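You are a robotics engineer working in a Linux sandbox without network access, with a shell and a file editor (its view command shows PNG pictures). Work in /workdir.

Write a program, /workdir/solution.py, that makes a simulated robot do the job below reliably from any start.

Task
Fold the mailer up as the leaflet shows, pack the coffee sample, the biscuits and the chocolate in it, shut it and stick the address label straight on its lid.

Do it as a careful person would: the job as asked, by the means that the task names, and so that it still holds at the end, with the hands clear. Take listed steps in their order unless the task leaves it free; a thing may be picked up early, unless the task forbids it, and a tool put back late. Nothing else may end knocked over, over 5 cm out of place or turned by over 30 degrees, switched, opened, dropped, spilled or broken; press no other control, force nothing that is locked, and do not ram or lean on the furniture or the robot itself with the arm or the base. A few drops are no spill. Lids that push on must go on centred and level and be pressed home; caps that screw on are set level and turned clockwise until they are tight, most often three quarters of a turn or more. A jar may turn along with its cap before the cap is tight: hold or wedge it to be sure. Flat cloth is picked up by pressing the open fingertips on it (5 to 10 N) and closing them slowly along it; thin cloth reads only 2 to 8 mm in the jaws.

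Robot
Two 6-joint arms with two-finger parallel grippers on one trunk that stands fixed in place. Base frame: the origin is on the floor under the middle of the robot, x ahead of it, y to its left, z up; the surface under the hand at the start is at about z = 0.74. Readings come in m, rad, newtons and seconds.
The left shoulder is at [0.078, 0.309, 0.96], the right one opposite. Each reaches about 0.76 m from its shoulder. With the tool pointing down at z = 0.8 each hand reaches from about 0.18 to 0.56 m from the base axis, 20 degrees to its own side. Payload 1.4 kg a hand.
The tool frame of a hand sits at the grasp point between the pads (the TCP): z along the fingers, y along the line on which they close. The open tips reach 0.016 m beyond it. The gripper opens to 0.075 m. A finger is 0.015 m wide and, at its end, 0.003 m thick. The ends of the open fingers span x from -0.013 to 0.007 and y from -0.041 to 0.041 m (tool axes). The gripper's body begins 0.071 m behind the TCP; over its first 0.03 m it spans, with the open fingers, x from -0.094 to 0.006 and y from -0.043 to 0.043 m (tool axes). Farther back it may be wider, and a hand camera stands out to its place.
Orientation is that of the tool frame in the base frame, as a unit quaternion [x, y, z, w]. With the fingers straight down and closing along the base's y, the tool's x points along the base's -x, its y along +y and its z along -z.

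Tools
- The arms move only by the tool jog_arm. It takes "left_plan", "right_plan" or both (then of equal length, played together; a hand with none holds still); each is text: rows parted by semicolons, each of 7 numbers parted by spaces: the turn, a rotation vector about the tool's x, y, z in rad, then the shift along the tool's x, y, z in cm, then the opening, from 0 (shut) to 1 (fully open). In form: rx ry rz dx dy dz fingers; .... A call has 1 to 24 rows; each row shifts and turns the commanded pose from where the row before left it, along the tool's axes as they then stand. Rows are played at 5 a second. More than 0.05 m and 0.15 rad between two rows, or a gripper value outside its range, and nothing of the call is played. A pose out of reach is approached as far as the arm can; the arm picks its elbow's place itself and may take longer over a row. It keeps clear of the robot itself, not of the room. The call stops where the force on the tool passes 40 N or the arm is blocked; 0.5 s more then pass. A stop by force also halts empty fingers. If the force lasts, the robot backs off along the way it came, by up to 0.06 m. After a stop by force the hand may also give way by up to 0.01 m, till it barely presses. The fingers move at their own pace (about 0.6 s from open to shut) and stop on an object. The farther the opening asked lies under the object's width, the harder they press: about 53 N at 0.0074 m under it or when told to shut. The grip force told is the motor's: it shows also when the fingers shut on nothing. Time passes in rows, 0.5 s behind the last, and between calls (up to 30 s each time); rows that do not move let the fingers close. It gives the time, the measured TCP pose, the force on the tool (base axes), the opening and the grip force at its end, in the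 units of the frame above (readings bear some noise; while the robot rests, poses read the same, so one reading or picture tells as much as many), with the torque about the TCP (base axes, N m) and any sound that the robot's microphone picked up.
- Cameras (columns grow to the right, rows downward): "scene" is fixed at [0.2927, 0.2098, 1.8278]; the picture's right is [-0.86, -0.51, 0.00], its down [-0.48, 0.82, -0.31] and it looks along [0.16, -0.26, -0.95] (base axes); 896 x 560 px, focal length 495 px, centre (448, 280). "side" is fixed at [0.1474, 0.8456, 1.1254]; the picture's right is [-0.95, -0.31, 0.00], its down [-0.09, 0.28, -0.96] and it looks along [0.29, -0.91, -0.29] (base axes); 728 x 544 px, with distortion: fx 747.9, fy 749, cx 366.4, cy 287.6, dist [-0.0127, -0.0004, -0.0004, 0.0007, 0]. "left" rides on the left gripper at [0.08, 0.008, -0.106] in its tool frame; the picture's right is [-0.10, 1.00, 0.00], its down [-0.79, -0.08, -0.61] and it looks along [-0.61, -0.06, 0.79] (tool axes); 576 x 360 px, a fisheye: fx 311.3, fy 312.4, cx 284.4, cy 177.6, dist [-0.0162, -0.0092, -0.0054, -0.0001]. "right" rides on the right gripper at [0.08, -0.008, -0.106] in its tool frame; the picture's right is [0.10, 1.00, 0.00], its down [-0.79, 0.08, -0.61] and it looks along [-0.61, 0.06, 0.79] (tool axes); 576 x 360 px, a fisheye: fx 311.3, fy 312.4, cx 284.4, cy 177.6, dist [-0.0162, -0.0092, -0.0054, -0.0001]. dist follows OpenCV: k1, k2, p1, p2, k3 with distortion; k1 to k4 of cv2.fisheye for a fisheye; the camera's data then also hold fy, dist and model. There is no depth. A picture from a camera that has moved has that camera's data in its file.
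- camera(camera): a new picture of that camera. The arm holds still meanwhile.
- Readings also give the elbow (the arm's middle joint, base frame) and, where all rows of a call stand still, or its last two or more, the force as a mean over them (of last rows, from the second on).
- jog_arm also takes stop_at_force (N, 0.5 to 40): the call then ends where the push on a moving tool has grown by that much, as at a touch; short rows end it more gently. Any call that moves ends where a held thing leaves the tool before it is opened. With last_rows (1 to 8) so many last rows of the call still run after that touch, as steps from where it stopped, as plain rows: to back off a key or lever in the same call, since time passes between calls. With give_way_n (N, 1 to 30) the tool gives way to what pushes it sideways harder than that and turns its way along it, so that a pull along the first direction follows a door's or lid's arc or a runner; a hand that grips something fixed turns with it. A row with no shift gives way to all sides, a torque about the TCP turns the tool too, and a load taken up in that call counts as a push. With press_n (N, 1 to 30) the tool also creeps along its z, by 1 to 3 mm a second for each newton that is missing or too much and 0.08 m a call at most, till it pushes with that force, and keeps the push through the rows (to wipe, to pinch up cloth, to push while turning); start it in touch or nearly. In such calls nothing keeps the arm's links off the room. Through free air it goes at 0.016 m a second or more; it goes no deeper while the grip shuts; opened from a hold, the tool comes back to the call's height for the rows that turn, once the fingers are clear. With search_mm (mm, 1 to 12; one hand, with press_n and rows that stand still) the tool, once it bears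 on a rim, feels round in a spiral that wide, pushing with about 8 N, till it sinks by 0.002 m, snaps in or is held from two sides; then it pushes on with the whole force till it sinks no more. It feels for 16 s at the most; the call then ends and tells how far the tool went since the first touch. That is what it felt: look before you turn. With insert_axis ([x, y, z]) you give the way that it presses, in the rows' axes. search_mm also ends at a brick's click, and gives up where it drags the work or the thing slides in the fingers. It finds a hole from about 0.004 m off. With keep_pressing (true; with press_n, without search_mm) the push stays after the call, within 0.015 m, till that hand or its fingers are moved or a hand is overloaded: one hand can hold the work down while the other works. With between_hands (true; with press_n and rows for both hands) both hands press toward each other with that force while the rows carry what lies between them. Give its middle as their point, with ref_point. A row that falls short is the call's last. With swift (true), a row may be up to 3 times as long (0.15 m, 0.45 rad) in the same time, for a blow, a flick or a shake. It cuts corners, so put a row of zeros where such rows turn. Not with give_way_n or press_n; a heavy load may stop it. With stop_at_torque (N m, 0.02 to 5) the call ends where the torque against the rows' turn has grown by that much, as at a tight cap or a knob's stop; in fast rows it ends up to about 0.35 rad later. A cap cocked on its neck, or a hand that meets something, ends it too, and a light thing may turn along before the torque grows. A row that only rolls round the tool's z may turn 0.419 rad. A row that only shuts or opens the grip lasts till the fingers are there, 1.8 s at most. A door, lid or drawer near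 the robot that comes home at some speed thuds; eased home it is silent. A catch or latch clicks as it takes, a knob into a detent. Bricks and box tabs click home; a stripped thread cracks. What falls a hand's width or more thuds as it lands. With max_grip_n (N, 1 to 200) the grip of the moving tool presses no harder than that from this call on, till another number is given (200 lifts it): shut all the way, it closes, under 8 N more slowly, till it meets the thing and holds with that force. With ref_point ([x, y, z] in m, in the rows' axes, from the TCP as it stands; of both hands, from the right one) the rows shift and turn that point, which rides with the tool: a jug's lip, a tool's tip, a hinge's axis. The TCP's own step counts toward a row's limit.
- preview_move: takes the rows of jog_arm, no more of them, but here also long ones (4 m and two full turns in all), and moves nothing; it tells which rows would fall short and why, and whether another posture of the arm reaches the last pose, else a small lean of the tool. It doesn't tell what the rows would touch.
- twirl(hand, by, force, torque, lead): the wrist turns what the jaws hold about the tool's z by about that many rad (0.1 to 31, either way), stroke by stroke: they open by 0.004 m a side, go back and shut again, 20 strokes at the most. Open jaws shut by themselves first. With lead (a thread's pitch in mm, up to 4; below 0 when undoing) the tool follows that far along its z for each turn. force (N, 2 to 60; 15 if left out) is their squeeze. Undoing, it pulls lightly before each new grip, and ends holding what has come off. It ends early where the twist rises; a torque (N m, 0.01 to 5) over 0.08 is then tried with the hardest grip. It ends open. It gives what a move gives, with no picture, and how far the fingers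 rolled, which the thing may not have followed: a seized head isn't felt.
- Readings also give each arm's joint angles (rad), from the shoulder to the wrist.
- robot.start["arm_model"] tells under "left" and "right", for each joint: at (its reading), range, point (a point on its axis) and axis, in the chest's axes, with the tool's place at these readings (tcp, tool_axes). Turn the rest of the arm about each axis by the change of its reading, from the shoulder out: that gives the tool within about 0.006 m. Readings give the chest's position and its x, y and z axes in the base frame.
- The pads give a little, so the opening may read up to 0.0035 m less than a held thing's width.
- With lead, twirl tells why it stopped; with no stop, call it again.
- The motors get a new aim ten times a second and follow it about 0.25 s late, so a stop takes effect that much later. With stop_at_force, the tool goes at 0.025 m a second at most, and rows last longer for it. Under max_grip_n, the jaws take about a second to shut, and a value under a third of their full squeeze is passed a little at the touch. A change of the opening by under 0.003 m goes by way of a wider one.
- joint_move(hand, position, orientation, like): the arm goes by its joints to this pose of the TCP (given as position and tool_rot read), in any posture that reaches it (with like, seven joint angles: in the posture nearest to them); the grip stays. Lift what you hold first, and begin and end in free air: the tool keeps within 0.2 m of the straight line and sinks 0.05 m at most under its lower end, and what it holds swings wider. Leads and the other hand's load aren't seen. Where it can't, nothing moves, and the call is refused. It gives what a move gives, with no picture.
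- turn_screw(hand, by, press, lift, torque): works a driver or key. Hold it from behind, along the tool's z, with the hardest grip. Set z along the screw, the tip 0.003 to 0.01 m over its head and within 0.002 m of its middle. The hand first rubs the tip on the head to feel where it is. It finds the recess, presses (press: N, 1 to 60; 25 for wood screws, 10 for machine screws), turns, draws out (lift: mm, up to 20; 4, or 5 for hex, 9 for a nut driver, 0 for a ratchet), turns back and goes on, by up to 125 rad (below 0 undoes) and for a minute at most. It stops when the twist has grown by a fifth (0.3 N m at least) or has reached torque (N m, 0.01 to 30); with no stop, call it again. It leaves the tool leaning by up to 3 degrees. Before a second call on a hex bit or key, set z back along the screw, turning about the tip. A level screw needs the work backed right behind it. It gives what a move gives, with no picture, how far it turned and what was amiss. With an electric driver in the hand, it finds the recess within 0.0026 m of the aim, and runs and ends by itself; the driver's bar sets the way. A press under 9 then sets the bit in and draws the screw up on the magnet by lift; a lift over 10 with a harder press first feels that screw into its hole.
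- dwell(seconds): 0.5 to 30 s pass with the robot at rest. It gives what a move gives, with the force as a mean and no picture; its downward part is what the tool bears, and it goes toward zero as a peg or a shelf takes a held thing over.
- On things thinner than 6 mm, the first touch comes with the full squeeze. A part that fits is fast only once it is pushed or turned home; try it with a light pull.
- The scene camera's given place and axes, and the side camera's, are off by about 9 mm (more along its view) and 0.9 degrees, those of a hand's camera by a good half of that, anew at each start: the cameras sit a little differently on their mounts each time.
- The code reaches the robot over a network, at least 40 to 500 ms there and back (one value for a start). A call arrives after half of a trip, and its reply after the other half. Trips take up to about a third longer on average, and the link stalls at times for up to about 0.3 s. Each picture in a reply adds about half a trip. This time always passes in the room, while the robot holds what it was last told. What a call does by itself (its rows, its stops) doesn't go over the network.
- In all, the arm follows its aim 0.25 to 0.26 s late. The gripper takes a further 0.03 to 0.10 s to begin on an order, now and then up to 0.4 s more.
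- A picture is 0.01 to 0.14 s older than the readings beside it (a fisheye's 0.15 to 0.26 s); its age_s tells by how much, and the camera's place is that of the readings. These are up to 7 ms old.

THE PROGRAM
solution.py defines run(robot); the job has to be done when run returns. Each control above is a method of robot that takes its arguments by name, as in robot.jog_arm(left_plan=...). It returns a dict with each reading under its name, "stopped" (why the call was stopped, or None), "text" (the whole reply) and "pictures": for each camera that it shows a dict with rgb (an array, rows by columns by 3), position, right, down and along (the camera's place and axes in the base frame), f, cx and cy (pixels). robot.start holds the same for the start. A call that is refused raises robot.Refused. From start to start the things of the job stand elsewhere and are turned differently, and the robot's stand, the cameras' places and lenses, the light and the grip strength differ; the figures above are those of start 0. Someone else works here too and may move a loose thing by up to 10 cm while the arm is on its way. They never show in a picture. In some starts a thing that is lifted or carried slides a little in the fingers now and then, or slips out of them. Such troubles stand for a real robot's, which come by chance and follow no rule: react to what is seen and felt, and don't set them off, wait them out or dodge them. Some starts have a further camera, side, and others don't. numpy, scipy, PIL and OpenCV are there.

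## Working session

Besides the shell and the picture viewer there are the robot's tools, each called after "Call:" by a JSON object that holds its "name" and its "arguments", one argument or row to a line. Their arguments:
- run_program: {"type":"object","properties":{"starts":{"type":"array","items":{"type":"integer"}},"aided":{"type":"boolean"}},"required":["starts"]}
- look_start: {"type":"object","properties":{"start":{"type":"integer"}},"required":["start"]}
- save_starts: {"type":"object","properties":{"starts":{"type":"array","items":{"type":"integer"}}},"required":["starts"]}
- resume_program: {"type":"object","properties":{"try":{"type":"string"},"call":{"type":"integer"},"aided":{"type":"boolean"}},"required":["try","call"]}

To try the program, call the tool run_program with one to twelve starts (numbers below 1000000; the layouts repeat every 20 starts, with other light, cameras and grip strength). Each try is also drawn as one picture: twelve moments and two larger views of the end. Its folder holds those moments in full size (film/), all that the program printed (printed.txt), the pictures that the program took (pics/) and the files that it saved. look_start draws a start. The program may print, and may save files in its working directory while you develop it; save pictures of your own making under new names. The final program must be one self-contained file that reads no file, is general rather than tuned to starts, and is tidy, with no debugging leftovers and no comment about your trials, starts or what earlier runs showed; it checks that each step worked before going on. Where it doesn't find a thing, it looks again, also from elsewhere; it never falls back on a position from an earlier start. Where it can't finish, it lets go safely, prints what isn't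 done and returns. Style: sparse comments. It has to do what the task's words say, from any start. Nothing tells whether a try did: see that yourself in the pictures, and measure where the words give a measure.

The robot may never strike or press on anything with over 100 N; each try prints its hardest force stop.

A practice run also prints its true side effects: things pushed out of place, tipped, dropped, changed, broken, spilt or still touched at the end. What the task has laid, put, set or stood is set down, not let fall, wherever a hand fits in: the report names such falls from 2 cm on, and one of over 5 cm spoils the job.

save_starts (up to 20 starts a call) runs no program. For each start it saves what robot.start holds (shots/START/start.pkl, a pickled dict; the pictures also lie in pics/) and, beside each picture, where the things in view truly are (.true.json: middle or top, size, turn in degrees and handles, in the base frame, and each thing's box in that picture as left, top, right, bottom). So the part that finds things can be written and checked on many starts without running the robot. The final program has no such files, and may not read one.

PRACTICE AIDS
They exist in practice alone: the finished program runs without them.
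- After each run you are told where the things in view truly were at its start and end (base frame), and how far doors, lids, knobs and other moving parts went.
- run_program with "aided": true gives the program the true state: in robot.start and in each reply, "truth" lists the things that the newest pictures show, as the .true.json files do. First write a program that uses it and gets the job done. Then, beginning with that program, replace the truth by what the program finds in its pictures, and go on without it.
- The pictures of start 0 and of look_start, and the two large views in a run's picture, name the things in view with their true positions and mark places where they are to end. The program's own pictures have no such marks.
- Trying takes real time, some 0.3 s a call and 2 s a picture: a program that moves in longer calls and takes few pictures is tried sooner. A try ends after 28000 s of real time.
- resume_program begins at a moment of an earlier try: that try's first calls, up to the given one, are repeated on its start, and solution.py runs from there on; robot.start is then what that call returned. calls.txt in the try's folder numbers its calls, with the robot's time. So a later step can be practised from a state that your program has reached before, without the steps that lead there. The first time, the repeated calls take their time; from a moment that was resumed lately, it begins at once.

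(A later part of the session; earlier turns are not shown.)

```bash
cd /workdir; wc -l src/*.py; cat src/MODULES; cat src/core.py src/model.py
```

```text
    34 src/bot0.py
   127 src/calib.py
   171 src/core.py
   104 src/devh.py
   358 src/fold.py
   258 src/job.py
   198 src/label.py
   136 src/lid.py
   101 src/model.py
   129 src/pack.py
   250 src/rig.py
   216 src/see.py
   192 src/space.py
   103 src/track.py
    22 src/x0.py
    19 src/x1.py
     3 src/x2.py
    10 src/x3.py
    16 src/x4.py
  2447 total
src/core.py src/model.py src/see.py src/track.py src/rig.py src/space.py src/calib.py src/job.py src/fold.py src/pack.py src/lid.py src/label.py
import copy
import itertools
import re
from dataclasses import dataclass, replace

import numpy as np
import cv2
from scipy.spatial.distance import cdist
from scipy.spatial.transform import Rotation as Rot

HANDS = ("left", "right")
UP = np.array([0.0, 0.0, 1.0])
DOWN = np.diag([-1.0, 1.0, -1.0])


def vec(*a):
    return np.array(a, float)


def unit(v):
    return np.asarray(v, float) / np.linalg.norm(v)


def dot(a, b):
    return (a * b).sum(-1)


def rot(axis, deg):
    return Rot.from_rotvec(unit(axis) * np.radians(deg)).as_matrix()


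def rz(deg):
    return rot(UP, deg)


def pose(p, R=np.eye(3)):
    T = np.zeros((*np.broadcast_shapes(np.shape(p)[:-1], R.shape[:-2]), 4, 4))
    T[..., :3, :3], T[..., :3, 3], T[..., 3, 3] = R, p, 1
    return T


def inv(T):
    return pose(-T[:3, :3].T @ T[:3, 3], T[:3, :3].T)


def apply(T, p):
    return np.asarray(p, float) @ T[:3, :3].T + T[:3, 3]


def rotvec(R):
    return Rot.from_matrix(R).as_rotvec()


def twist(x):
    return pose(x[:3], Rot.from_rotvec(x[3:6]).as_matrix())


def blend(A, B, s):
    w = rotvec(A[:3, :3].T @ B[:3, :3])
    return pose(A[:3, 3] + s * (B[:3, 3] - A[:3, 3]), A[:3, :3] @ Rot.from_rotvec(s * w).as_matrix())


def gap(A, B):
    return np.linalg.norm(A[:3, 3] - B[:3, 3]), np.linalg.norm(rotvec(A[:3, :3].T @ B[:3, :3]))


def distance(A, B):
    """How far apart two frames put things near them."""
    return np.dot(gap(A, B), (1, 0.12))


def wrap(deg, period=360.0):
    return (deg + period / 2) % period - period / 2


class Chain:
    """Kinematics of one arm; the dummy third joint is left out."""

    def __init__(self, model, chest):
        keep = [0, 1, 3, 4, 5, 6]
        self.q0 = np.array(model["at"])[keep]
        self.lo, self.hi = np.array(model["range"])[keep].T
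        self.point = np.array(model["point"])[keep] + chest
        self.axis = np.array([unit(model["axis"][k]) for k in keep])
        self.T0 = pose(np.array(model["tcp"]) + chest, Rot.from_matrix(np.array(model["tool_axes"]).T).as_matrix())

    def frames(self, q):
        Rs = Rot.from_rotvec(self.axis * (q - self.q0)[:, None]).as_matrix()
        T, points, axes = np.eye(4), [], []
        for R, p, a in zip(Rs, self.point, self.axis):
            points.append(T[:3, :3] @ p + T[:3, 3])
            axes.append(T[:3, :3] @ a)
            T = T @ pose(p - R @ p, R)
        return T @ self.T0, np.array(points), np.array(axes)

    def fk(self, q):
        q = np.asarray(q)
        T = self.T0
        for k in range(5, -1, -1):
            R = Rot.from_rotvec(np.outer(q[..., k] - self.q0[k], self.axis[k])).as_matrix()
            T = pose(self.point[k] - R @ self.point[k], R) @ T
        return T.reshape(*q.shape[:-1], 4, 4)

    def solve(self, goal):
        """For tool poses: joint angles (elbow up), their margin to the limits, and points along the arm."""
        R = goal[..., :3, :3]
        x, z = R[..., 0], R[..., 2]
        root = vec(*self.point[0, :2], self.point[1, 2])
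        w = goal[..., :3, 3] - R @ vec(0.044, 0, 0.1665) - root
        yaw = np.arctan2(w[..., 1], w[..., 0])
        out = np.stack([np.cos(yaw), np.sin(yaw), 0 * yaw], -1)
        across = np.cross(UP, out)
        pitch = np.arctan2(-z[..., 2], dot(z, out))
        link = out * np.cos(pitch)[..., None] - UP * np.sin(pitch)[..., None]
        fore_end = w - 0.074 * link
        r, h = dot(fore_end, out) - 0.02, fore_end[..., 2]
        upper, fore, span = 0.264, 0.2522, np.hypot(r, h)
        bend = np.arccos(np.clip((span ** 2 - upper ** 2 - fore ** 2) / (2 * upper * fore), -1, 1))
        q2 = np.arctan2(r, h) - np.arctan2(fore * np.sin(bend), upper + fore * np.cos(bend))
        q3 = bend + 0.24
        front = np.cross(across, link)
        roll = np.arctan2(dot(np.cross(front, x), z), dot(front, x))
        side = self.axis[0, 2]
        swing = np.pi / 2 - side * np.arcsin(np.clip(dot(z, across), -1, 1))
        q = np.stack([side * yaw, q2, q3, pitch + np.pi / 2 - q2 - q3, swing, side * roll], -1)
        margin = np.minimum(np.minimum(q - self.lo, self.hi - q).min(-1), (upper + fore - 0.008 - span) * 10)
        elbow = out * (0.02 + upper * np.sin(q2))[..., None] + UP * (upper * np.cos(q2))[..., None]
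        limb = [elbow + s * (fore_end - elbow) for s in np.linspace(0, 1, 6)]
        limb += [w, w - 0.06 * front, fore_end - 0.045 * front + 0.02 * link, 0.7 * elbow, 0.4 * elbow]
        return q, margin, root + np.stack(limb, -2)

    def ik(self, goal):
        return self.solve(goal)[:2]


class Camera:
    def __init__(self, pic):
        self.rgb = pic.get("rgb")
        R = np.array([pic["right"], pic["down"], pic["along"]], float).T
        self.T = pose(pic["position"], Rot.from_matrix(R).as_matrix())
        self.f = vec(pic["f"], pic.get("fy", pic["f"]))
        self.c = vec(pic["cx"], pic["cy"])
        self.model = pic.get("model")
        self.dist = np.array(pic.get("dist", np.zeros(5)), float)

    def pixels(self, local):
        x = local[..., :2]
        if self.model == "fisheye":
            r = np.linalg.norm(x, axis=-1) + 1e-12
            t = np.arctan2(r, local[..., 2])
            k, t2 = self.dist, np.minimum(t * t, 2.0)
            x = x * (t * (1 + t2 * (k[0] + t2 * (k[1] + t2 * (k[2] + t2 * k[3])))) / r)[..., None]
        else:
            x = x / np.maximum(local[..., 2:], 1e-6)
            r2 = np.minimum((x * x).sum(-1, keepdims=True), 2.0)
            x = x * (1 + r2 * (self.dist[0] + r2 * self.dist[1]))
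        return x * self.f + self.c

    def project(self, points, T=None):
        return self.pixels(apply(inv(self.T if T is None else T), points))

    def rays(self, px):
        x = (np.asarray(px, float) - self.c) / self.f
        r = np.linalg.norm(x, axis=-1, keepdims=True) + 1e-12
        t, k = r.copy(), self.dist
        for _ in range(8):
            t2 = t * t
            t = r / (1 + t2 * (k[0] + t2 * (k[1] + (t2 * (k[2] + t2 * k[3]) if self.model == "fisheye" else 0))))
        if self.model != "fisheye":
            t = np.arctan(t)
        return np.concatenate([x / r * np.sin(t), np.cos(t)], -1)


# The mailer's frame: origin in the middle of its floor panel, x toward the lid, y to the left.
TABLE = 0.74
HALF = 0.0015
SIDES = {"left": 1, "right": -1}
LABEL, FEEDER, BOARD = (0.085, 0.06, 0.0), (0.118, 0.12, 0.075), (0.29, 0.16, 0.008)
LEAFLET = (0.297, 0.42, 0.004)
LEANING = pose(0 * UP, rot((0, -1, 0), 62)) @ pose((LEAFLET[0] / 2, 0, 0))
PACKS = {"coffee sample": (0.1, 0.056, 0.017), "biscuits": (0.09, 0.052, 0.016), "chocolate": (0.085, 0.045, 0.016)}
ROLLED = (89.6, 80.5, 99.0)


def side_parts(side):
    return [f"{side} {part}" for part in ("outer", "top", "inner")]


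def opposite(side):
    return HANDS[side == "left"]


def mirrored(half):
    return half + [(u, -v) for u, v in half[::-1]]


def build_panels():
    """name: (parent, point on the crease, direction away from the crease, outline), in mm on the flat blank."""
    P = {"floor": (None, (59, 0), (-1, 0), mirrored([(-59, 93.2), (59, 93.2)]))}
    P["front"] = ("floor", (-59, 0), (-1, 0), mirrored([(-129, 90), (-59, 90)]))
    P["back"] = ("floor", (59, 0), (1, 0), mirrored([(59, 90), (130.2, 90)]))
    P["lid"] = ("back", (130.2, 0), (1, 0), mirrored([(130.2, 81.5), (243.5, 81.5)]))
    P["tuck"] = ("lid", (243.5, 0), (1, 0), mirrored([(243.5, 77), (288, 77), (297, 74.5), (303.5, 68), (306, 59)]))
    for side, s in SIDES.items():
        def add(name, parent, v, outline):
            P[f"{side} {name}"] = (parent, (0, s * v), (0, s), [(a, s * b) for a, b in outline])
        ear = [(62.5, 90), (127, 90), (127, 119), (111, 144), (62.5, 144)]
        add("front ear", "front", 90, [(-a, b) for a, b in ear])
        add("back ear", "back", 90, ear)
        add("outer", "floor", 93.2, [(-59, 93.2), (59, 93.2), (59, 164.3), (-59, 164.3)])
        add("top", f"{side} outer", 164.3, [(-55.5, 164.3), (55.5, 164.3), (55.5, 171.3), (-55.5, 171.3)])
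        add("inner", f"{side} top", 171.3, [(-55.5, 171.3), (55.5, 171.3), (52, 239), (-52, 239)])
        add("wing", "lid", 81.5, [(132, 81.5), (238, 81.5), (215, 143), (183, 143), (166, 132), (151, 118), (139, 101)])
    panels = {}
    for name, (parent, at, away, outline) in P.items():
        pts = np.array(outline, float) / 1000
        if cv2.contourArea(pts.astype(np.float32), True) < 0:
            pts = pts[::-1]
        panels[name] = (parent, vec(*at, 0) / 1000, np.cross(vec(*away, 0), UP), pts)
    return panels


PANELS = build_panels()
NAMES = list(PANELS)
PARTS = ["back", "lid", "front", *SIDES, "tuck", *(name for name in NAMES if "ear" in name or "wing" in name)]


def fold(angles):
    """Pose of each panel in the mailer's frame for the given crease angles in degrees."""
    out = {}
    for name, (parent, at, axis, _) in PANELS.items():
        T = out[parent] if parent else np.eye(4)
        if angles.get(name):
            R = cv2.Rodrigues(axis * np.radians(angles[name]))[0]
            T = T @ pose(at - R @ at, R)
        out[name] = T
    return np.array(list(out.values()))


def outline_samples(spacing=0.004):
    index, points, normals = [], [], []
    for k, (_, _, _, pts) in enumerate(PANELS.values()):
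        for a, b in zip(pts, np.roll(pts, -1, 0)):
            n = max(1, int(np.linalg.norm(b - a) / spacing))
            for s in (np.arange(n) + 0.5) / n:
                p = a + s * (b - a)
                notch = p[0] < -0.12 and abs(p[1]) < 0.014
                tab = abs(p[1]) > 0.235 and 0.016 < abs(p[0]) < 0.046
                if not (notch or tab):
                    index.append(k), points.append((*p, 0)), normals.append(unit((b[1] - a[1], a[0] - b[0], 0)))
    return np.array(index), np.array(points), np.array(normals)


RIM_PANEL, RIM, RIM_OUT = outline_samples()


def cast(placed, origin, rays):
    """Distance to, and index of, the first panel that each ray meets (-1 for none)."""
    depth, first = np.full(len(rays), np.inf), np.full(len(rays), -1)
    for k, (T, (_, _, _, pts)) in enumerate(zip(placed, PANELS.values())):
        o, d = apply(inv(T), origin), rays @ T[:3, :3]
        edge = np.roll(pts, -1, 0) - pts
        out = np.c_[edge[:, 1], -edge[:, 0]]
        for z in (-HALF, 0, HALF):
            t = (z - o[2]) / np.where(np.abs(d[:, 2]) < 1e-9, 1e-9, d[:, 2])
            hit = (t > 0) & (t < depth) & ((o[:2] + t[:, None] * d[:, :2]) @ out.T <= (pts * out).sum(1)).all(1)
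            depth[hit], first[hit] = t[hit], k
    return depth, first


def rim_points(placed, panel=RIM_PANEL, local=RIM):
    return np.einsum("nij,nj->ni", placed[panel, :3, :3], local) + placed[panel, :3, 3]
```

```bash
cd /workdir; cat src/job.py
```

```text
def pad(turn, width, side):
    """The end of the inner pad of that finger which stands toward the given direction."""
    return vec(0.001, np.sign(turn[:, 1] @ side) * width / 2, 0.016)


class Bench:
    """What is known of the table, and the ways of bringing a hand to work on it."""

    def __init__(self, rig, frame):
        self.rig, self.frame, self.angles = rig, frame, dict.fromkeys(NAMES, 0.0)
        self.things, self.packs, self.stowed, self.locked = {}, {}, [], set()
        self.label, self.pinched, self.labelled = None, None, False
        self.views, self.lack, self.retry = [], 0.0, 0

    def observe(self, *parts, hands=HANDS):
        """Looks where the mailer is and how the given parts stand. Returns how far it has moved."""
        if self.rig.robot is None:
            return 0.0
        self.views = [self.rig.look()] + [self.rig.look(self.rig.arms[hand]) for hand in hands]
        frame, angles, agree, seen = self.track(self.angles, parts, 0)
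        if agree < max(60, 0.6 * seen):
            self.views = [self.rig.look(eye) for eye in (None, *self.rig.arms.values())]
            tipped = (0, self.angles["back"]) if 10 < self.angles["back"] < 55 else (0,)
            guesses = [angles] + [{**self.angles, "floor": a} for a in tipped]
            frame, angles, agree, seen = max((self.track(guess, PARTS, 12) for guess in guesses), key=lambda t: t[2] - 0.4 * t[3])
            if agree < max(60, 0.45 * seen):
                raise Failed("the mailer is not seen clearly")
        moved, self.frame, self.angles = distance(frame, self.frame), frame, angles
        return moved

    def track(self, angles, parts, habit):
        return track(self.views, self.frame, angles, parts, habit)

    def survey(self, views):
        """Notes the packs, the label and what else stands on the table."""
        for view in views:
            if "board" not in self.things or not view.hand:
                board = find_solid(view, view.evidence("board"), BOARD, TABLE + BOARD[2] / 2, (0.5, 0), (0.25, 0.55), range(0, 180, 4))
                if board is not None:
                    self.things["board"] = cuboid("board", board, BOARD, 0.006)
            for name in PACKS:
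                if name not in self.stowed and (name not in self.packs or not view.hand):
                    self.see_pack(view, name)
            if self.pinched is None and (self.label is None or not view.hand):
                self.see_label(view)
            if not view.hand:
                leaflet = find_leaflet(view)
                if leaflet is not None:
                    self.things["leaflet"] = cuboid("leaflet", leaflet @ LEANING, LEAFLET, 0.015)
                for k, outline in enumerate(find_clutter(view)):
                    self.things[k] = block("clutter", pose((0, 0, TABLE + 0.03)), outline, 0.03, 0.005)

    def see_pack(self, view, name, **where):
        frame = find_pack(view, name, TABLE + BOARD[2], **where)
        if frame is not None:
            on_board = "board" in self.things and block_gaps([self.things["board"]], frame[:3, 3] * (1, 1, 0) + TABLE * UP)[0] < 0.005
            bottom = self.bed_height(name) if self.inside(frame) else TABLE + on_board * BOARD[2]
            if abs(bottom - TABLE - BOARD[2]) > 0.002:
                frame = find_pack(view, name, bottom, frame[:2, 3], (0.05, 0.05))
        if frame is not None:
            self.packs[name] = frame
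        return frame is not None

    def see_label(self, view, **where):
        frame = find_label(view, **where)
        if frame is not None:
            self.label = frame
            self.things["feeder"] = cuboid("feeder", frame @ pose((0.041, 0, -FEEDER[2] / 2)), FEEDER, 0.012)
        return frame is not None

    def inside(self, frame):
        return self.angles["left inner"] > 80 and (np.abs(apply(inv(self.frame), frame[:3, 3])[:2]) < (0.059, 0.085)).all()

    def bed_height(self, name):
        return TABLE + 2 * HALF + sum(PACKS[other][2] for other in self.stowed if other != name)

    def blocks(self, angles={}, without=(), margin=0.005, frame=None):
        card = card_blocks(self.frame if frame is None else frame, {**self.angles, **angles}, margin)
        packs = [cuboid(name, T, PACKS[name], margin) for name, T in self.packs.items()]
        return [TABLE_BLOCK, *(b for b in [*self.things.values(), *card, *packs] if b[0] not in without)]

    def touch(self, at, turn, tip=TIP, width=0.0, give=(0, 0, 0), push=(0, 0, 0), speed=None, angles={}, without=(), frame=None):
        """A touch given in the mailer's frame."""
        T = self.frame if frame is None else frame
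        return Touch(apply(T, at), T[:3, :3] @ turn, self.blocks(angles, without, frame=frame), vec(*tip), width, give, T[:3, :3] @ push, speed, angles)

    def touch_at(self, frame, at, turn, **options):
        """A touch given in another frame than the mailer's."""
        T = inv(self.frame) @ frame
        return self.touch(apply(T, at), T[:3, :3] @ turn, **options)

    def on(self, name, point, angles={}):
        """Where a point of the flat blank (mm) lies once the creases are bent."""
        return apply(fold({**self.angles, **angles})[NAMES.index(name)], vec(*point) / 1000)

    def clearance(self, arm, steps=None):
        other = self.rig.other(arm)
        return Clearance(arm, other, ([Step(other.goal)] if other.holding else []) if steps is None else steps)

    def plan(self, arm, choices, others=None, supple=15.0, limit=0.007):
        """The steps of the first choice of touches that has room, else of the one that lacks least."""
        best, clearance = None, self.clearance(arm, others)
        for k, touches in enumerate(choices):
            steps, (lack, what) = fit_path(clearance, touches, supple)
            if best is None or lack < best[0]:
                best, self.planned = (lack, what, steps, k), touches
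            if lack < 0.002:
                break
        note("  plan", sys._getframe(1).f_code.co_name, sys._getframe(2).f_code.co_name, arm.name, "lack %.1f" % (best[0] * 1e3), best[1], "choice", best[3]) if VERBOSE or self.rig.robot and best[0] > 0.002 else None
        if best[0] > limit:
            raise Failed(f"the {arm.name} hand has no room ({best[1]})")
        self.lack = max(self.lack, best[0])
        return best[2]

    def choose(self, task, options):
        """The first option with which a rehearsal of the task finds room, else the one with which it lacks least."""
        best, failure = None, Failed("there is no room on the table")
        for k, option in enumerate(options):
            twin = copy.deepcopy(self, {id(self.rig.robot): None, id(self.views): []})
            twin.lack = 0.0
            try:
                task(twin, *option)
            except Failed as e:
                failure = e
                note("   option", k, show(option), e) if VERBOSE else None
                continue
            if best is None or twin.lack + 0.0002 * k < best[0]:
                best = twin.lack + 0.0002 * k, option, k
            if best[0] < 0.002 + 0.0004 * k:
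                break
        if best is None:
            raise failure
        note(" chose", task.__name__, best[2], show(best[1]), "lack %.1f" % (best[0] * 1e3)) if self.rig.robot or VERBOSE else None
        return best[1]

    def perform(self, task, options):
        return task(self, *self.choose(task, options))

    def until(self, done, act, what, parts=(), tries=3, keep=None):
        """Repeats an act until a look at the given parts shows its result; starts afresh after a mishap."""
        why = "it did not take"
        for k in range(tries):
            if done():
                return
            try:
                self.retry = k
                act()
                self.observe(*parts)
            except Failed as e:
                if self.rig.robot is None:
                    raise
                why = e
                note("MISHAP", what, e)
                self.clear(keep if self.angles["back"] > 75 and k % 3 < 2 else None)
                self.observe(*parts)
        if not done():
            raise Failed(f"{what} ({why})")

    def go(self, arm, step, settle=True, ahead=()):
        """Takes a hand to a step by a free way, and the other hand out of the way of that and the steps ahead."""
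        step, other = step if isinstance(step, Step) else Step(step), self.rig.other(arm)
        self.let_go(arm)
        width = arm.grip * OPEN if step.width is None else step.width
        if not other.holding and gap(other.goal, parked(other))[0] > 0.02 and ahead is not None:
            reads = other.aim[None]
            if self.clearance(other, [step, *ahead]).lack(reads, other.error(other.q)[None], other.width, [TABLE_BLOCK])[0][-2] > -0.01:
                self.park(other)
        way = [step.pose]
        if self.rig.robot:
            way = find_way(self.clearance(arm, [Step(other.goal)]), step.pose, width, self.blocks(margin=0.012))
            if way is None:
                raise Failed(f"the {arm.name} hand has no free way")
            self.rig.move({arm: [Step(T, width=width) for T in way]}, speed=0.22, spin=32, settle=settle)
        else:
            self.rig.play({arm: [arm.row(arm.as_read(step.pose), arm.lead, width / OPEN)]})

    def park(self, arm):
        if gap(arm.goal, parked(arm))[0] > 0.02:
            self.go(arm, parked(arm), settle=False, ahead=None)

    def approach(self, arm, choices, look=None, **options):
        """Plans and goes to the first step; anew, if the work is then seen to lie elsewhere. Returns the other steps."""
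        look, moved = look or (lambda: self.observe(hands=[arm.name])), 1.0
        for _ in range(5):
            steps = self.plan(arm, choices(), **options)
            self.go(arm, steps[0], ahead=steps[1:])
            if moved < 0.008 or self.rig.other(arm).holding:
                return steps[1:]
            moved = look()
            if moved < 0.001:
                return steps[1:]
        raise Failed("the work does not lie still")

    def work(self, arm, choices, spots, force=20):
        """Like approach, with the other hand pressing the mailer down at one of the spots (u, v, opening)."""
        other, moved = self.rig.other(arm), 1.0
        for _ in range(5):
            steps = self.plan(arm, choices(), [])
            swept = list({b[1].tobytes(): b for t in self.planned for b in self.blocks(t.angles) + self.blocks()}.values())
            if other.holding and any(np.linalg.norm(apply(inv(self.frame), other.tip)[:2] - s[:2]) < 0.012 for s in spots):
                T = other.holding.pose
                stay = Touch(apply(T, TIP), T[:3, :3], swept, TIP, other.holding.width, (0, 0, 0))
                if fit_path(self.clearance(other, steps), [stay])[1][0] < 0.004:
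                    self.go(arm, steps[0])
                    return steps[1:]

            def touches(u, v, width, web):
                path = [self.touch((u, v, z), tool(web, 10), TIP, width, (0, 40, 80)) for z in (0.03, 0.005)]
                return [path[0], replace(path[1], blocks=swept)]

            outward = self.outward(other)
            above, down = self.plan(other, [touches(*spot, outward + turn) for spot in spots for turn in (0, 10)], steps, 0.1)
            self.let_go(other)
            self.go(arm, steps[0])
            self.go(other, above, ahead=None)
            if moved < 0.008 or (moved := self.observe()) < 0.001:
                self.press(other, down, TABLE + 2 * HALF, force)
                return steps[1:]
        raise Failed("the mailer does not lie still")

    def outward(self, arm):
        """The heading, in the mailer's frame, in which an arm reaches for it."""
        return heading(self.frame[:3, :3].T @ (self.frame[:3, 3] - arm.chain.point[0]))

    def press(self, arm, step, height, force):
        ends = apply(step.pose, [(x, 0, 0.016) for x in (-0.0055, 0.0065)])
        T = pose((height - ends[:, 2].min()) * UP) @ step.pose
        self.rig.move({arm: [Step(pose(0.004 * UP) @ T, speed=0.05), Step(T, -3 * UP, speed=0.007), Step(T, -force * UP)]})
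        arm.holding = step

    def pinch(self, arm, steps, least=0.001, most=0.005):
        """Goes on to a grip on the card; the hand will later leave the way it came."""
        arm.holding = Step(arm.goal, width=steps[0].width)
        self.rig.move({arm: steps[0]}, speed=0.08)
        self.rig.settle(arm, within=0.0015)
        arm.leaving = inv(arm.goal) @ arm.holding.pose
        self.rig.grip(arm, least, most)

    def let_go(self, *arms):
        for arm in (arm for arm in arms if arm.holding):
            self.rig.move({arm: arm.goal})
            if arm.leaving is not None:
                self.rig.set_width(arm, min(arm.holding.width, 0.035), max_grip_n=200)
            away = pose(0.025 * UP) @ arm.goal if arm.leaving is None else arm.goal @ arm.leaving
            arm.holding = arm.leaving = None
            self.rig.move({arm: away}, speed=0.09)

    def clear(self, keep=None):
        """Lets go, and takes the hands out of the way, but for one that is to keep its grip."""
        for arm in sorted(self.rig.arms.values(), key=lambda a: a.holding is not None):
            squeezing = arm.width > arm.grip * OPEN + 0.001
            if not (arm is keep and arm.holding and squeezing):
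                if squeezing and not arm.holding:
                    self.rig.set_width(arm, min(arm.width + 0.02, OPEN), max_grip_n=200)
                self.let_go(arm)
                self.park(arm)
```

```bash
cd /workdir; cat src/fold.py
```

```text
class Folding(Bench):
    def places(self, x, y, yaw, count=30):
        """Frames near a preferred one to which the mailer slides without touching anything; its own counts as nearer."""
        rim = rim_points(fold(self.angles))[::2]
        things = [BEAM_BLOCK, *self.things.values(), *(cuboid(n, T, PACKS[n], 0) for n, T in self.packs.items() if n not in self.stowed)]

        def room(T):
            return block_gaps(things, apply(T, rim)).min()

        frames = [on_table(x + 0.02 * i, y + 0.025 * j, yaw + 9 * k) for i in range(-3, 5) for j in range(-6, 7) for k in range(-3, 4)]
        frames = sorted(frames + [self.frame], key=lambda T: distance(T, on_table(x, y, yaw)) - 0.03 * (T is self.frame))
        need = min(0.008, room(self.frame) - 0.002)
        free = (T for T in frames if T is self.frame or room(T) > 0.012 and all(room(blend(self.frame, T, s / 8)) > need for s in range(1, 8)))
        return itertools.islice(free, count)

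    def rolled(self, side):
        return self.angles[f"{side} inner"] > 85

    def take_side(self, hand, side, place=None, **to):
        """Grips a side's finished wall, or else its back ear; then slides the mailer to a place, or turns the ear to new angles."""
        arm, name, point = self.rig.arms[hand], f"{side} back ear", (90, SIDES[side] * 119, 0)
        end = {**self.angles, **to}
        sweep = end["back"] - end["floor"] - self.angles["back"] + self.angles["floor"]

        def touches(lean):
            turn, at = tool(0, lean), self.on(name, point)
            above = at - 0.04 * turn[:, 2]
            if self.rolled(side):
                at = vec(0.0012 * lean - 0.032, SIDES[side] * 0.0897, 0.042)
                above = at + 0.048 * UP
            path = [self.touch(p, turn, width=0.04) for p in (above, at)]
            if not to:
                return path + [self.touch(at, turn, frame=blend(self.frame, place, s), without=(name, *side_parts(side))) for s in (0.33, 0.67, 1)]
            for share in np.linspace(0, 1, 7)[1:]:
                angles = {k: self.angles[k] + share * (to[k] - self.angles[k]) for k in to}
                path.append(self.touch(self.on(name, point, angles), tool(0, lean + share * sweep), push=-7 * UP, angles=angles, without=(name,)))
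            return path

        leans = np.clip(10, 3 - sweep, 52 - sweep) + vec(0, 4, -5, 8) if to else (52, 46, 40, 25) if self.rolled(side) else (10, 20, 0, 30, 40)
        steps = self.approach(arm, lambda: map(touches, leans))
        self.pinch(arm, steps, *((0.006, 0.013) if self.rolled(side) else (0.001, 0.005)))
        self.take_over(arm)
        self.rig.move({arm: steps[1:]}, speed=0.06, spin=20, settle=not to)
        self.frame = self.frame if to else place
        self.angles.update(to)

    def take_over(self, arm, force=7):
        if self.rig.other(arm).holding:
            self.rig.move({arm: Step(arm.goal, -force * UP)})
            self.park(self.rig.other(arm))

    def handles(self, *rest):
        sides = [side for side in HANDS if self.rolled(side)] or [side for side in HANDS if self.angles[f"{side} back ear"] > 75]
        return [(hand, side, *rest) for hand, side in sorted(itertools.product(HANDS, sides), key=lambda h: h[0] != h[1])]

    def bring(self, place):
        def slide():
            self.let_go(*self.rig.arms.values())
            self.perform(Folding.take_side, self.handles(place))
            self.let_go(*self.rig.arms.values())

        self.until(lambda: distance(self.frame, place) < 0.012, slide, "the mailer could not be moved", ["back"] if self.angles["back"] > 10 else [])

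    def fold_back_ear(self, hand, side):
        arm, name, s = self.rig.arms[hand], f"{side} back ear", SIDES[side]
        hinge, out, spots = vec(0.09, s * 0.09, 0), vec(0, s, 0), [(0.092, -s * v, 0.05) for v in (0.04, 0.02, 0.06)]
        self.turn_up([name], lambda: self.lift_edge(arm, name, hinge, out, 0.054, spots, 3.0),
                     lambda: self.fold_over(arm, name, hinge, out, 0.036 - 0.005 * (self.retry % 3), 0.054, spots, force=2.6))

    def turn_up(self, parts, lift, lay_over):
        name = parts[0]

        def act():
            if self.angles[name] < 12:
                lift()
                self.observe(*parts)
            if self.angles[name] >= 12:
                self.level()
                lay_over()

        self.until(lambda: self.angles[name] > 80, act, f"the {name} flap does not stand", parts, tries=5)

    def level(self):
        """Sets the mailer on its floor again if the lid's weight has tipped it back."""
        if self.angles["floor"] > 8:
            self.perform(lambda job, hand, side: job.take_side(hand, side, floor=0), self.handles())
            self.let_go(*self.rig.arms.values())
            self.observe("floor", "back")

    def fold_back(self, place):
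        self.bring(place)
        for side in HANDS:
            self.fold_back_ear(side, side)
        self.clear()
        self.until(lambda: self.angles["back"] > 36, lambda: self.perform(Folding.swing_back_wall, zip(HANDS)), "the back wall does not stand", ["back", "lid"])

    def swing_back_wall(self, hand):
        """Turns the back wall up by its ears, hand over hand, and lets it come back as far as it wants to."""
        arm = self.rig.arms[hand]
        if self.angles["back"] < 33:
            self.take_side(opposite(hand), opposite(hand), back=50)
            self.observe("back", hands=[hand])
        self.take_side(hand, hand, back=97, floor=0)
        hinge = self.frame @ pose((0.059, 0, 0))
        grasp = inv(hinge) @ arm.goal
        self.rig.wait(1)
        self.rig.move({arm: [Step(hinge @ pose(0 * UP, rot((0, 1, 0), a)) @ grasp, -4 * UP) for a in (13, 26, 39, 52)]}, speed=0.06, spin=25)
        self.angles["back"] = 45.0
        self.let_go(arm)

    def fold_front(self, place, hand):
        self.bring(place)
        arm, s, ears = self.rig.arms[hand], SIDES[hand], [f"{side} front ear" for side in (hand, opposite(hand))]
        spots = [(0.034, -s * v, 0.028) for v in (0.04, 0.05, 0.03)]

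        def lay_over():
            self.fold_over(arm, "front", vec(-0.059, s * 0.05, 0), vec(-1, 0, 0), 0.053, 0.07, spots, 3.0, 18, 3.0, 35, (s * 90, -s * 15))
            self.angles.update(dict.fromkeys(ears, -42.0))

        self.turn_up(["front", "floor", "back", *ears], lambda: self.raise_front(arm), lay_over)
        for name, side in zip(ears, (hand, opposite(hand))):
            self.until(lambda: self.angles[name] > 72, lambda: self.sweep_ear(side), f"the {name} is not folded in", [name, "front"])
        self.clear()

    def edge_touch(self, arm, name, point, angles, aside, back=0.0, **options):
        """A pinch on the front wall or the tuck flap from its free edge, with the hand leant toward its own side."""
        turn = fold({**self.angles, **angles})[NAMES.index(name), :3, :3] @ rot((0, point[0], 0), 90) @ tool(-arm.side * 90, aside)
        return self.touch(self.on(name, point, angles) - back * turn[:, 2], turn, angles=angles, **options)

    def raise_front(self, arm):
        """The other hand tips the mailer back, so that this one can pinch the front wall and bend it up against the table."""
        other = self.rig.other(arm)
        if not other.holding or self.angles["floor"] < 20:
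            self.let_go(other)
            self.take_side(other.name, other.name, floor=self.angles["back"] - 3)
            self.observe("floor")

        def touches(aside, slope):
            def at(floor, front, back=0, **options):
                return self.edge_touch(arm, "front", (-111, arm.side * 45, 0), dict(floor=floor, front=front), aside, back, **options)

            floor = self.angles["floor"]
            path = [replace(at(floor, slope - floor, back, width=0.045), blocks=self.blocks()) for back in (0.04, 0)]
            stages = [(share * floor, 60 + share * (slope - floor - 60), 3 - 3 * share) for share in (0.75, 0.5, 0.25, 0)]
            stages += [(0, 72, 5), (0, 84, 5), (0, 56, 2)]
            return path + [at(a, b, push=-force * UP, without=("front",)) for a, b, force in stages] + [at(0, 56, 0.04, width=0.035, without=("front",))]

        steps = self.approach(arm, lambda: (touches(aside, slope) for slope in (46, 52) for aside in (15, 30, 0)))
        self.pinch(arm, steps)
        self.take_over(arm, 0)
        self.rig.move({arm: steps[1:-1]}, speed=0.07, spin=20)
        self.angles.update(floor=0.0, front=42.0)
        self.let_go(arm)

    def webs(self, arm, out):
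        """The two headings of the webs for closing along a direction, the easier first."""
        return sorted(heading(out) + vec(90, -90), key=lambda web: abs(wrap(web - self.outward(arm))))

    def lift_edge(self, arm, name, hinge, out, radius, spots, lift, to=55):
        """Raises a flat panel by pressing a corner of one pad against its free edge and following its arc."""
        axis, edge, force, width = np.cross(out, UP), hinge + radius * out, 4 + lift, 0.045

        def touches(web, tilt):
            turn = tool(web, 8, heading(-out)) @ rot((0, 1, 0), tilt)
            turn = rz(4 * np.sign(tilt * turn[:, 0] @ axis)) @ turn
            how = dict(turn=turn, tip=pad(turn, width, out) - vec(0.0055 * np.sign(tilt), 0, 0), width=width)
            path = [self.touch(edge + 0.007 * out + z * UP, speed=0.04, **how) for z in (0.025, 0.005)]
            how.update(without=(name,))
            for off, down, inward, speed in ((6, 5, 0, 0.006), (6, 2, 0, 0.01), (-3, 2, 3, 0.006), (-3, 9, 3, 0.01),
                                             (-1, 5, force + 1, 0.003), (0, 0, force, 0.001)):
                path.append(self.touch(edge + off / 1000 * out, push=-down * UP - inward * out, speed=speed, **how))
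            for a in np.linspace(0, to, 6)[1:]:
                R = rot(axis, a)
                push = R @ (min(a / 20, 1) * lift * UP - force * out)
                path.append(self.touch(hinge + radius * R @ out, push=push, speed=0.015, angles={name: a}, **how))
            return path + [self.touch(hinge + radius * R @ out + 0.02 * out, angles={name: 0.5 * to}, **how)]

        steps = self.work(arm, lambda: (touches(web, tilt) for tilt in (-4, -14, 6, -24, 16, -34) for web in self.webs(arm, out)), spots)
        self.rig.move({arm: steps}, speed=0.08)
        self.angles[name] = 0.5 * to - 4

    def fold_over(self, arm, name, hinge, out, radius, edge, spots, force, press=6, seconds=0.5, lean=40, late=(0, 0)):
        """Gets under a raised panel, lays it right over and presses the crease; late is a roll and a lean aside on the way."""
        axis, start = np.cross(out, UP), self.angles[name]

        def touches(web):
            def turn(a):
                roll, aside = np.interp(a, (30, 110), (0, 1)) * vec(*late)
                return rot(-out, aside) @ tool(web + roll, np.interp(a, (35, 135), (lean, 12)), heading(-out))

            def along(a, push=0, shown=None):
                R = rot(axis, a)
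                at = hinge + R @ (radius * out - 0.004 * UP)
                return self.touch(at, turn(a), push=R @ UP * push, angles={name: shown or a}, give=(15, 20, 30), without=(name,))

            path = [self.touch(hinge + r * out + z * UP, turn(0), give=(15, 20, 30), without=(name,) * (r < edge))
                    for r, z in ((edge + 0.012, 0.03), (edge + 0.008, 0.006), (radius + 0.006, 0.005))]
            path += [along(max(a, start), force) for a in (20, 45, 65, 85, 110)]
            path += [replace(along(a), push=self.frame[:3, :3] @ (-force * out - down * UP)) for a, down in ((130, 1), (150, 3), (165, 6), (172, press))]
            return path + [along(a, 0, max(a, 95)) for a in (150, 120, 90, 70)]

        steps = self.work(arm, lambda: map(touches, self.webs(arm, out)), spots)
        self.rig.move({arm: steps[:-4]}, speed=0.07, spin=30)
        st(arm, self.frame, "over")
        self.rig.wait(seconds)
        self.rig.move({arm: steps[-4:]}, speed=0.1, spin=30)
        self.angles[name] = 95.0

    def sweep_ear(self, side, to=153):
        """Swings a front ear of the standing wall inward with the closed fingers."""
        arm, name, s = self.rig.arms[side], f"{side} front ear", SIDES[side]

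        def along(a, off=6, height=14, force=0.0, shown=None):
            angles = {"front": min(self.angles["front"], 92), name: a}
            at, face = (self.on(name, (-59 - height, s * 132, z - off), angles) for z in (0, 1))
            turn = tool(s * np.interp(a, (0, 170), (45, 0)), np.interp(a, (0, 90, 170), (32, 18, 0)), -s * min(a, 90) * 0.7)
            return self.touch(at, turn, give=(15, 20, 50), push=force * unit(face - at), angles={**angles, name: shown or a})

        def touches():
            now = self.angles[name]
            path = [along(now, off=18, height=height) for height in (85, 14)]
            path += [along(a, force=2) for a in np.linspace(now + 10, to, 9)]
            return [path + [along(a, shown=max(a, 88)) for a in (140, 110, 80)] + [along(80, off=12, height=85, shown=88)]]

        steps = self.work(arm, touches, [(u, -s * v, 0.06) for u in (0.01, 0.025) for v in (0.035, 0.045)], 18)
        self.rig.move({arm: steps[:-4]}, speed=0.07, spin=30)
        self.rig.wait(0.5)
        self.rig.move({arm: steps[-4:]}, speed=0.1, spin=30)
        self.angles[name] = 88.0

    def fold_side(self, place, side):
        """One hand holds the mailer by its far side while the other rolls this side's walls in over the ears."""
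        far = opposite(side)
        other = self.rig.arms[far]

        def act():
            if not other.holding and self.rolled(far):
                self.take_side(far, far, place)
            elif not other.holding:
                self.level()
                self.bring(place)
                self.take_side(far, far, back=90)
            self.rig.move({other: Step(other.goal, -7 * UP)})
            self.observe("back", side)
            if not self.locked:
                self.right_front(self.rig.arms[side])
            if self.roll_of(side)[0] < 35:
                self.raise_side(side)
                self.observe("back", side)
            if self.roll_of(side)[0] >= 35:
                self.roll_side(side)

        self.until(lambda: side in self.locked and self.rolled(side), act, f"the {side} wall is not locked", [side], 6, other)
        self.clear()
        self.observe("back", "front", "lid")

    def wall_touches(self, arm, name, stages, aside, lean):
        """Closed fingers outside the front or back wall, at (height, distance, wall angle, force) in turn."""
        s = 1 if name == "back" else -1
        turn = rot((0, s, 0), lean) @ tool(-arm.side * 90, aside)
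        return [self.touch(self.on(name, (s * (113 + up), 0, -off), {name: angle}), turn, give=(0, 10, 15), push=(-s * force, 0, 0),
                           without=(name, "lid", "tuck") * (off < 9)) for up, off, angle, force in stages]

    def right_front(self, arm):
        """Pushes the front wall quite upright, since the ears of a leaning wall stand too high for the sides to roll over."""
        now = min(self.angles["front"], 86)
        stages = (27, 25, now, 0), (2, 12, now, 0), (2, 4, 88, 1), (2, 3, 93, 3), (2, 14, now, 0)
        steps = self.plan(arm, (self.wall_touches(arm, "front", stages, aside, lean) for lean in (20, 12, 30, 5) for aside in (30, 40, 20, 48)))
        self.go(arm, steps[0])
        self.rig.move({arm: steps[1:]}, speed=0.04)
        self.angles["front"] = 90.0
        probe(self, "nudged", "front", "back", "left front ear", "right front ear", eyes=(None, arm.name))

    def roll_of(self, side):
        outer, top, inner = (self.angles[name] for name in side_parts(side))
        return outer, top + inner

    def side_touch(self, side, outer, roll, radius, off, aside, width, finger, force=0.0, give=(10, 12, 0), shift=(0, 0), free=False, lean=20, u=-5, part=2):
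        """A pad's end (finger 1: the inner one) at a place on a side's inner wall, or on its outer one (part 0)."""
        s, parts = SIDES[side], side_parts(side)
        angles = dict(zip(parts, (outer, min(0.8 * roll, 90), roll - min(0.8 * roll, 90))))
        p, face = (self.on(parts[part], 1000 * PANELS[parts[part]][1] + (u, s * radius, z - off), angles) for z in (0, 1))
        swing, inward = rot((1, 0, 0), -s * aside), vec(0, -s, 0)
        turn = swing @ tool(0, lean)
        at = p - (shift[0] * swing @ UP + shift[1] * inward) / 1000
        return self.touch(at, turn, pad(turn, width, finger * inward), width, give, force * unit(face - p), angles=angles, without=() if free else parts)

    def raise_side(self, side, tilt=12):
        """The other hand tilts the mailer so that a finger gets under this side's edge and can bend it up and over."""
        arm, s, flat = self.rig.arms[side], SIDES[side], self.frame
        other, (start, bent) = self.rig.other(arm), self.roll_of(side)
        pivot, grasp = vec(0, -s * 0.0932, -HALF), inv(flat) @ other.goal
        path, holds = [], []
        for outer, roll, shift, share in ((0, 0, (-12, 18), 1), (0, 0, (28, 16), 1), (0, 0, (28, 0), 1),
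                                          (13, 10, (28, -2), 0.5), (31, 10, (28, -2), 0), (max(35, 50 - start), 10, (28, -2), 0)):
            self.frame = flat @ pose(pivot, rot((1, 0, 0), s * share * tilt)) @ pose(-pivot)
            path.append(self.side_touch(side, start + outer, bent + roll, 68, 0, 22 + share * tilt, 0.055, -1, roll / 10, shift=shift, free=shift[1] > 0))
            holds.append((self.frame, Step(self.frame @ grasp, other.push)))
        self.frame = flat
        for outer, roll, aside, force in ((68, 15, 15, 1.5), (80, 15, 10, 1.5), (91, 25, 10, 1.5), (91, 55, 18, 1.5), (91, 88, 22, 1.5),
                                          (88, 60, 18, 0), (70, 48, 14, 0), (50, 40, 12, 0)):
            path.append(self.side_touch(side, outer, max(roll, bent), 40, 2, aside, 0.045, -1, force))
        path.append(self.side_touch(side, 48, 40, 95, 8, 12, 0.045, -1))
        steps = self.plan(arm, [path], [holds[0][1], holds[-1][1]])
        self.rig.move({other: holds[0][1]}, speed=0.05, spin=12, settle=True)
        try:
            self.frame = holds[0][0]
            self.go(arm, steps[0])
        finally:
            self.frame = flat
        self.rig.move({arm: steps[1:3]}, speed=0.05)
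        self.rig.move({arm: steps[3:5], other: [hold for _, hold in holds[3:5]]}, speed=0.05, spin=12)
        self.rig.move({arm: steps[5:-4]}, speed=0.06)
        self.rig.move({arm: steps[-4:]}, speed=0.08)
        self.angles.update(zip(side_parts(side), (50, 44, 2)))

    def roll_side(self, side):
        """One finger rolls the inner wall over while the other backs the outer wall; the palm then seats the tabs."""
        rig, arm, (start, bent) = self.rig, self.rig.arms[side], self.roll_of(side)

        def touches(lean):
            how = dict(lean=lean, u=1.2 * lean - 29)
            if bent > 160:
                path = [self.side_touch(side, start, bent, radius, 14, 0, 0.04, 1, **how) for radius in (-15, 40)]
            elif bent > 85:
                path = [self.side_touch(side, outer, bent, radius, off, 40, OPEN, -1, part=0, free=off > 5, **how)
                        for outer, radius, off in ((start, 90, 14), (start, 55, 14), (start, 55, 3), (start / 2 + 46, 55, 2), (92, 55, 2))]
            else:
                path = [self.side_touch(side, start, bent, radius, 25, 15, 0.07, 1, free=True, **how) for radius in (85, 42)]
                for outer, roll, off in ((start + 5, bent, 4.5), (75, bent + 5, 4.5), (91, 60, 3.5), (91, 80, 2), (91, 100, 2)):
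                    path.append(self.side_touch(side, max(outer, start), max(roll, bent), 45, off, 15, 0.07, 1, 1.5, (6, 6, 0), **how))
            for roll, radius, width, aside in ((115, 47, 0.06, 10), (135, 50, 0.05, 5), (152, 50, 0.038, 0), (168, 48, 0.025, 0), (180, 46, 0.014, 0)):
                if roll > min(bent, 175) - 15:
                    how["lean"] = np.interp(roll, (100, 168), (lean, 40))
                    path.append(self.side_touch(side, 90, roll, radius, 2, aside, width, 1, 2, (0, 0, 0), **how))
            return path + [replace(path[-1], at=path[-1].at - 0.013 * UP, push=-16 * UP, blocks=[TABLE_BLOCK])]

        *steps, seated = self.approach(arm, lambda: map(touches, (36, 30)))
        rig.heard, above = "", steps[-1].pose
        rig.move({arm: steps}, speed=0.05, spin=30)
        for squeeze, force in ((5, 12), (3, 16), (9, 20)):
            rig.set_width(arm, 0, max_grip_n=squeeze)
            rig.move({arm: [Step(seated.pose, -force / 2 * UP), Step(seated.pose, -force * UP)]}, speed=0.015)
            st(arm, self.frame, "seat " + str(rig.heard.count("click")))
            rig.move({arm: seated.pose})
            if rig.robot is None or rig.heard.count("click") >= 2:
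                break
            rig.set_width(arm, 0.015, max_grip_n=200)
            rig.move({arm: above}, speed=0.04)
        locked = rig.robot is None or "click" in rig.heard
        rig.set_width(arm, 0.03 if locked else 0.07, max_grip_n=200)
        rig.move({arm: pose(0.06 * UP) @ above}, speed=0.1)
        self.angles.update(zip(side_parts(side), ROLLED if locked else (66, 45, 72)))
        if locked:
            self.locked.add(side)
            self.angles.update(front=86, back=85)
```

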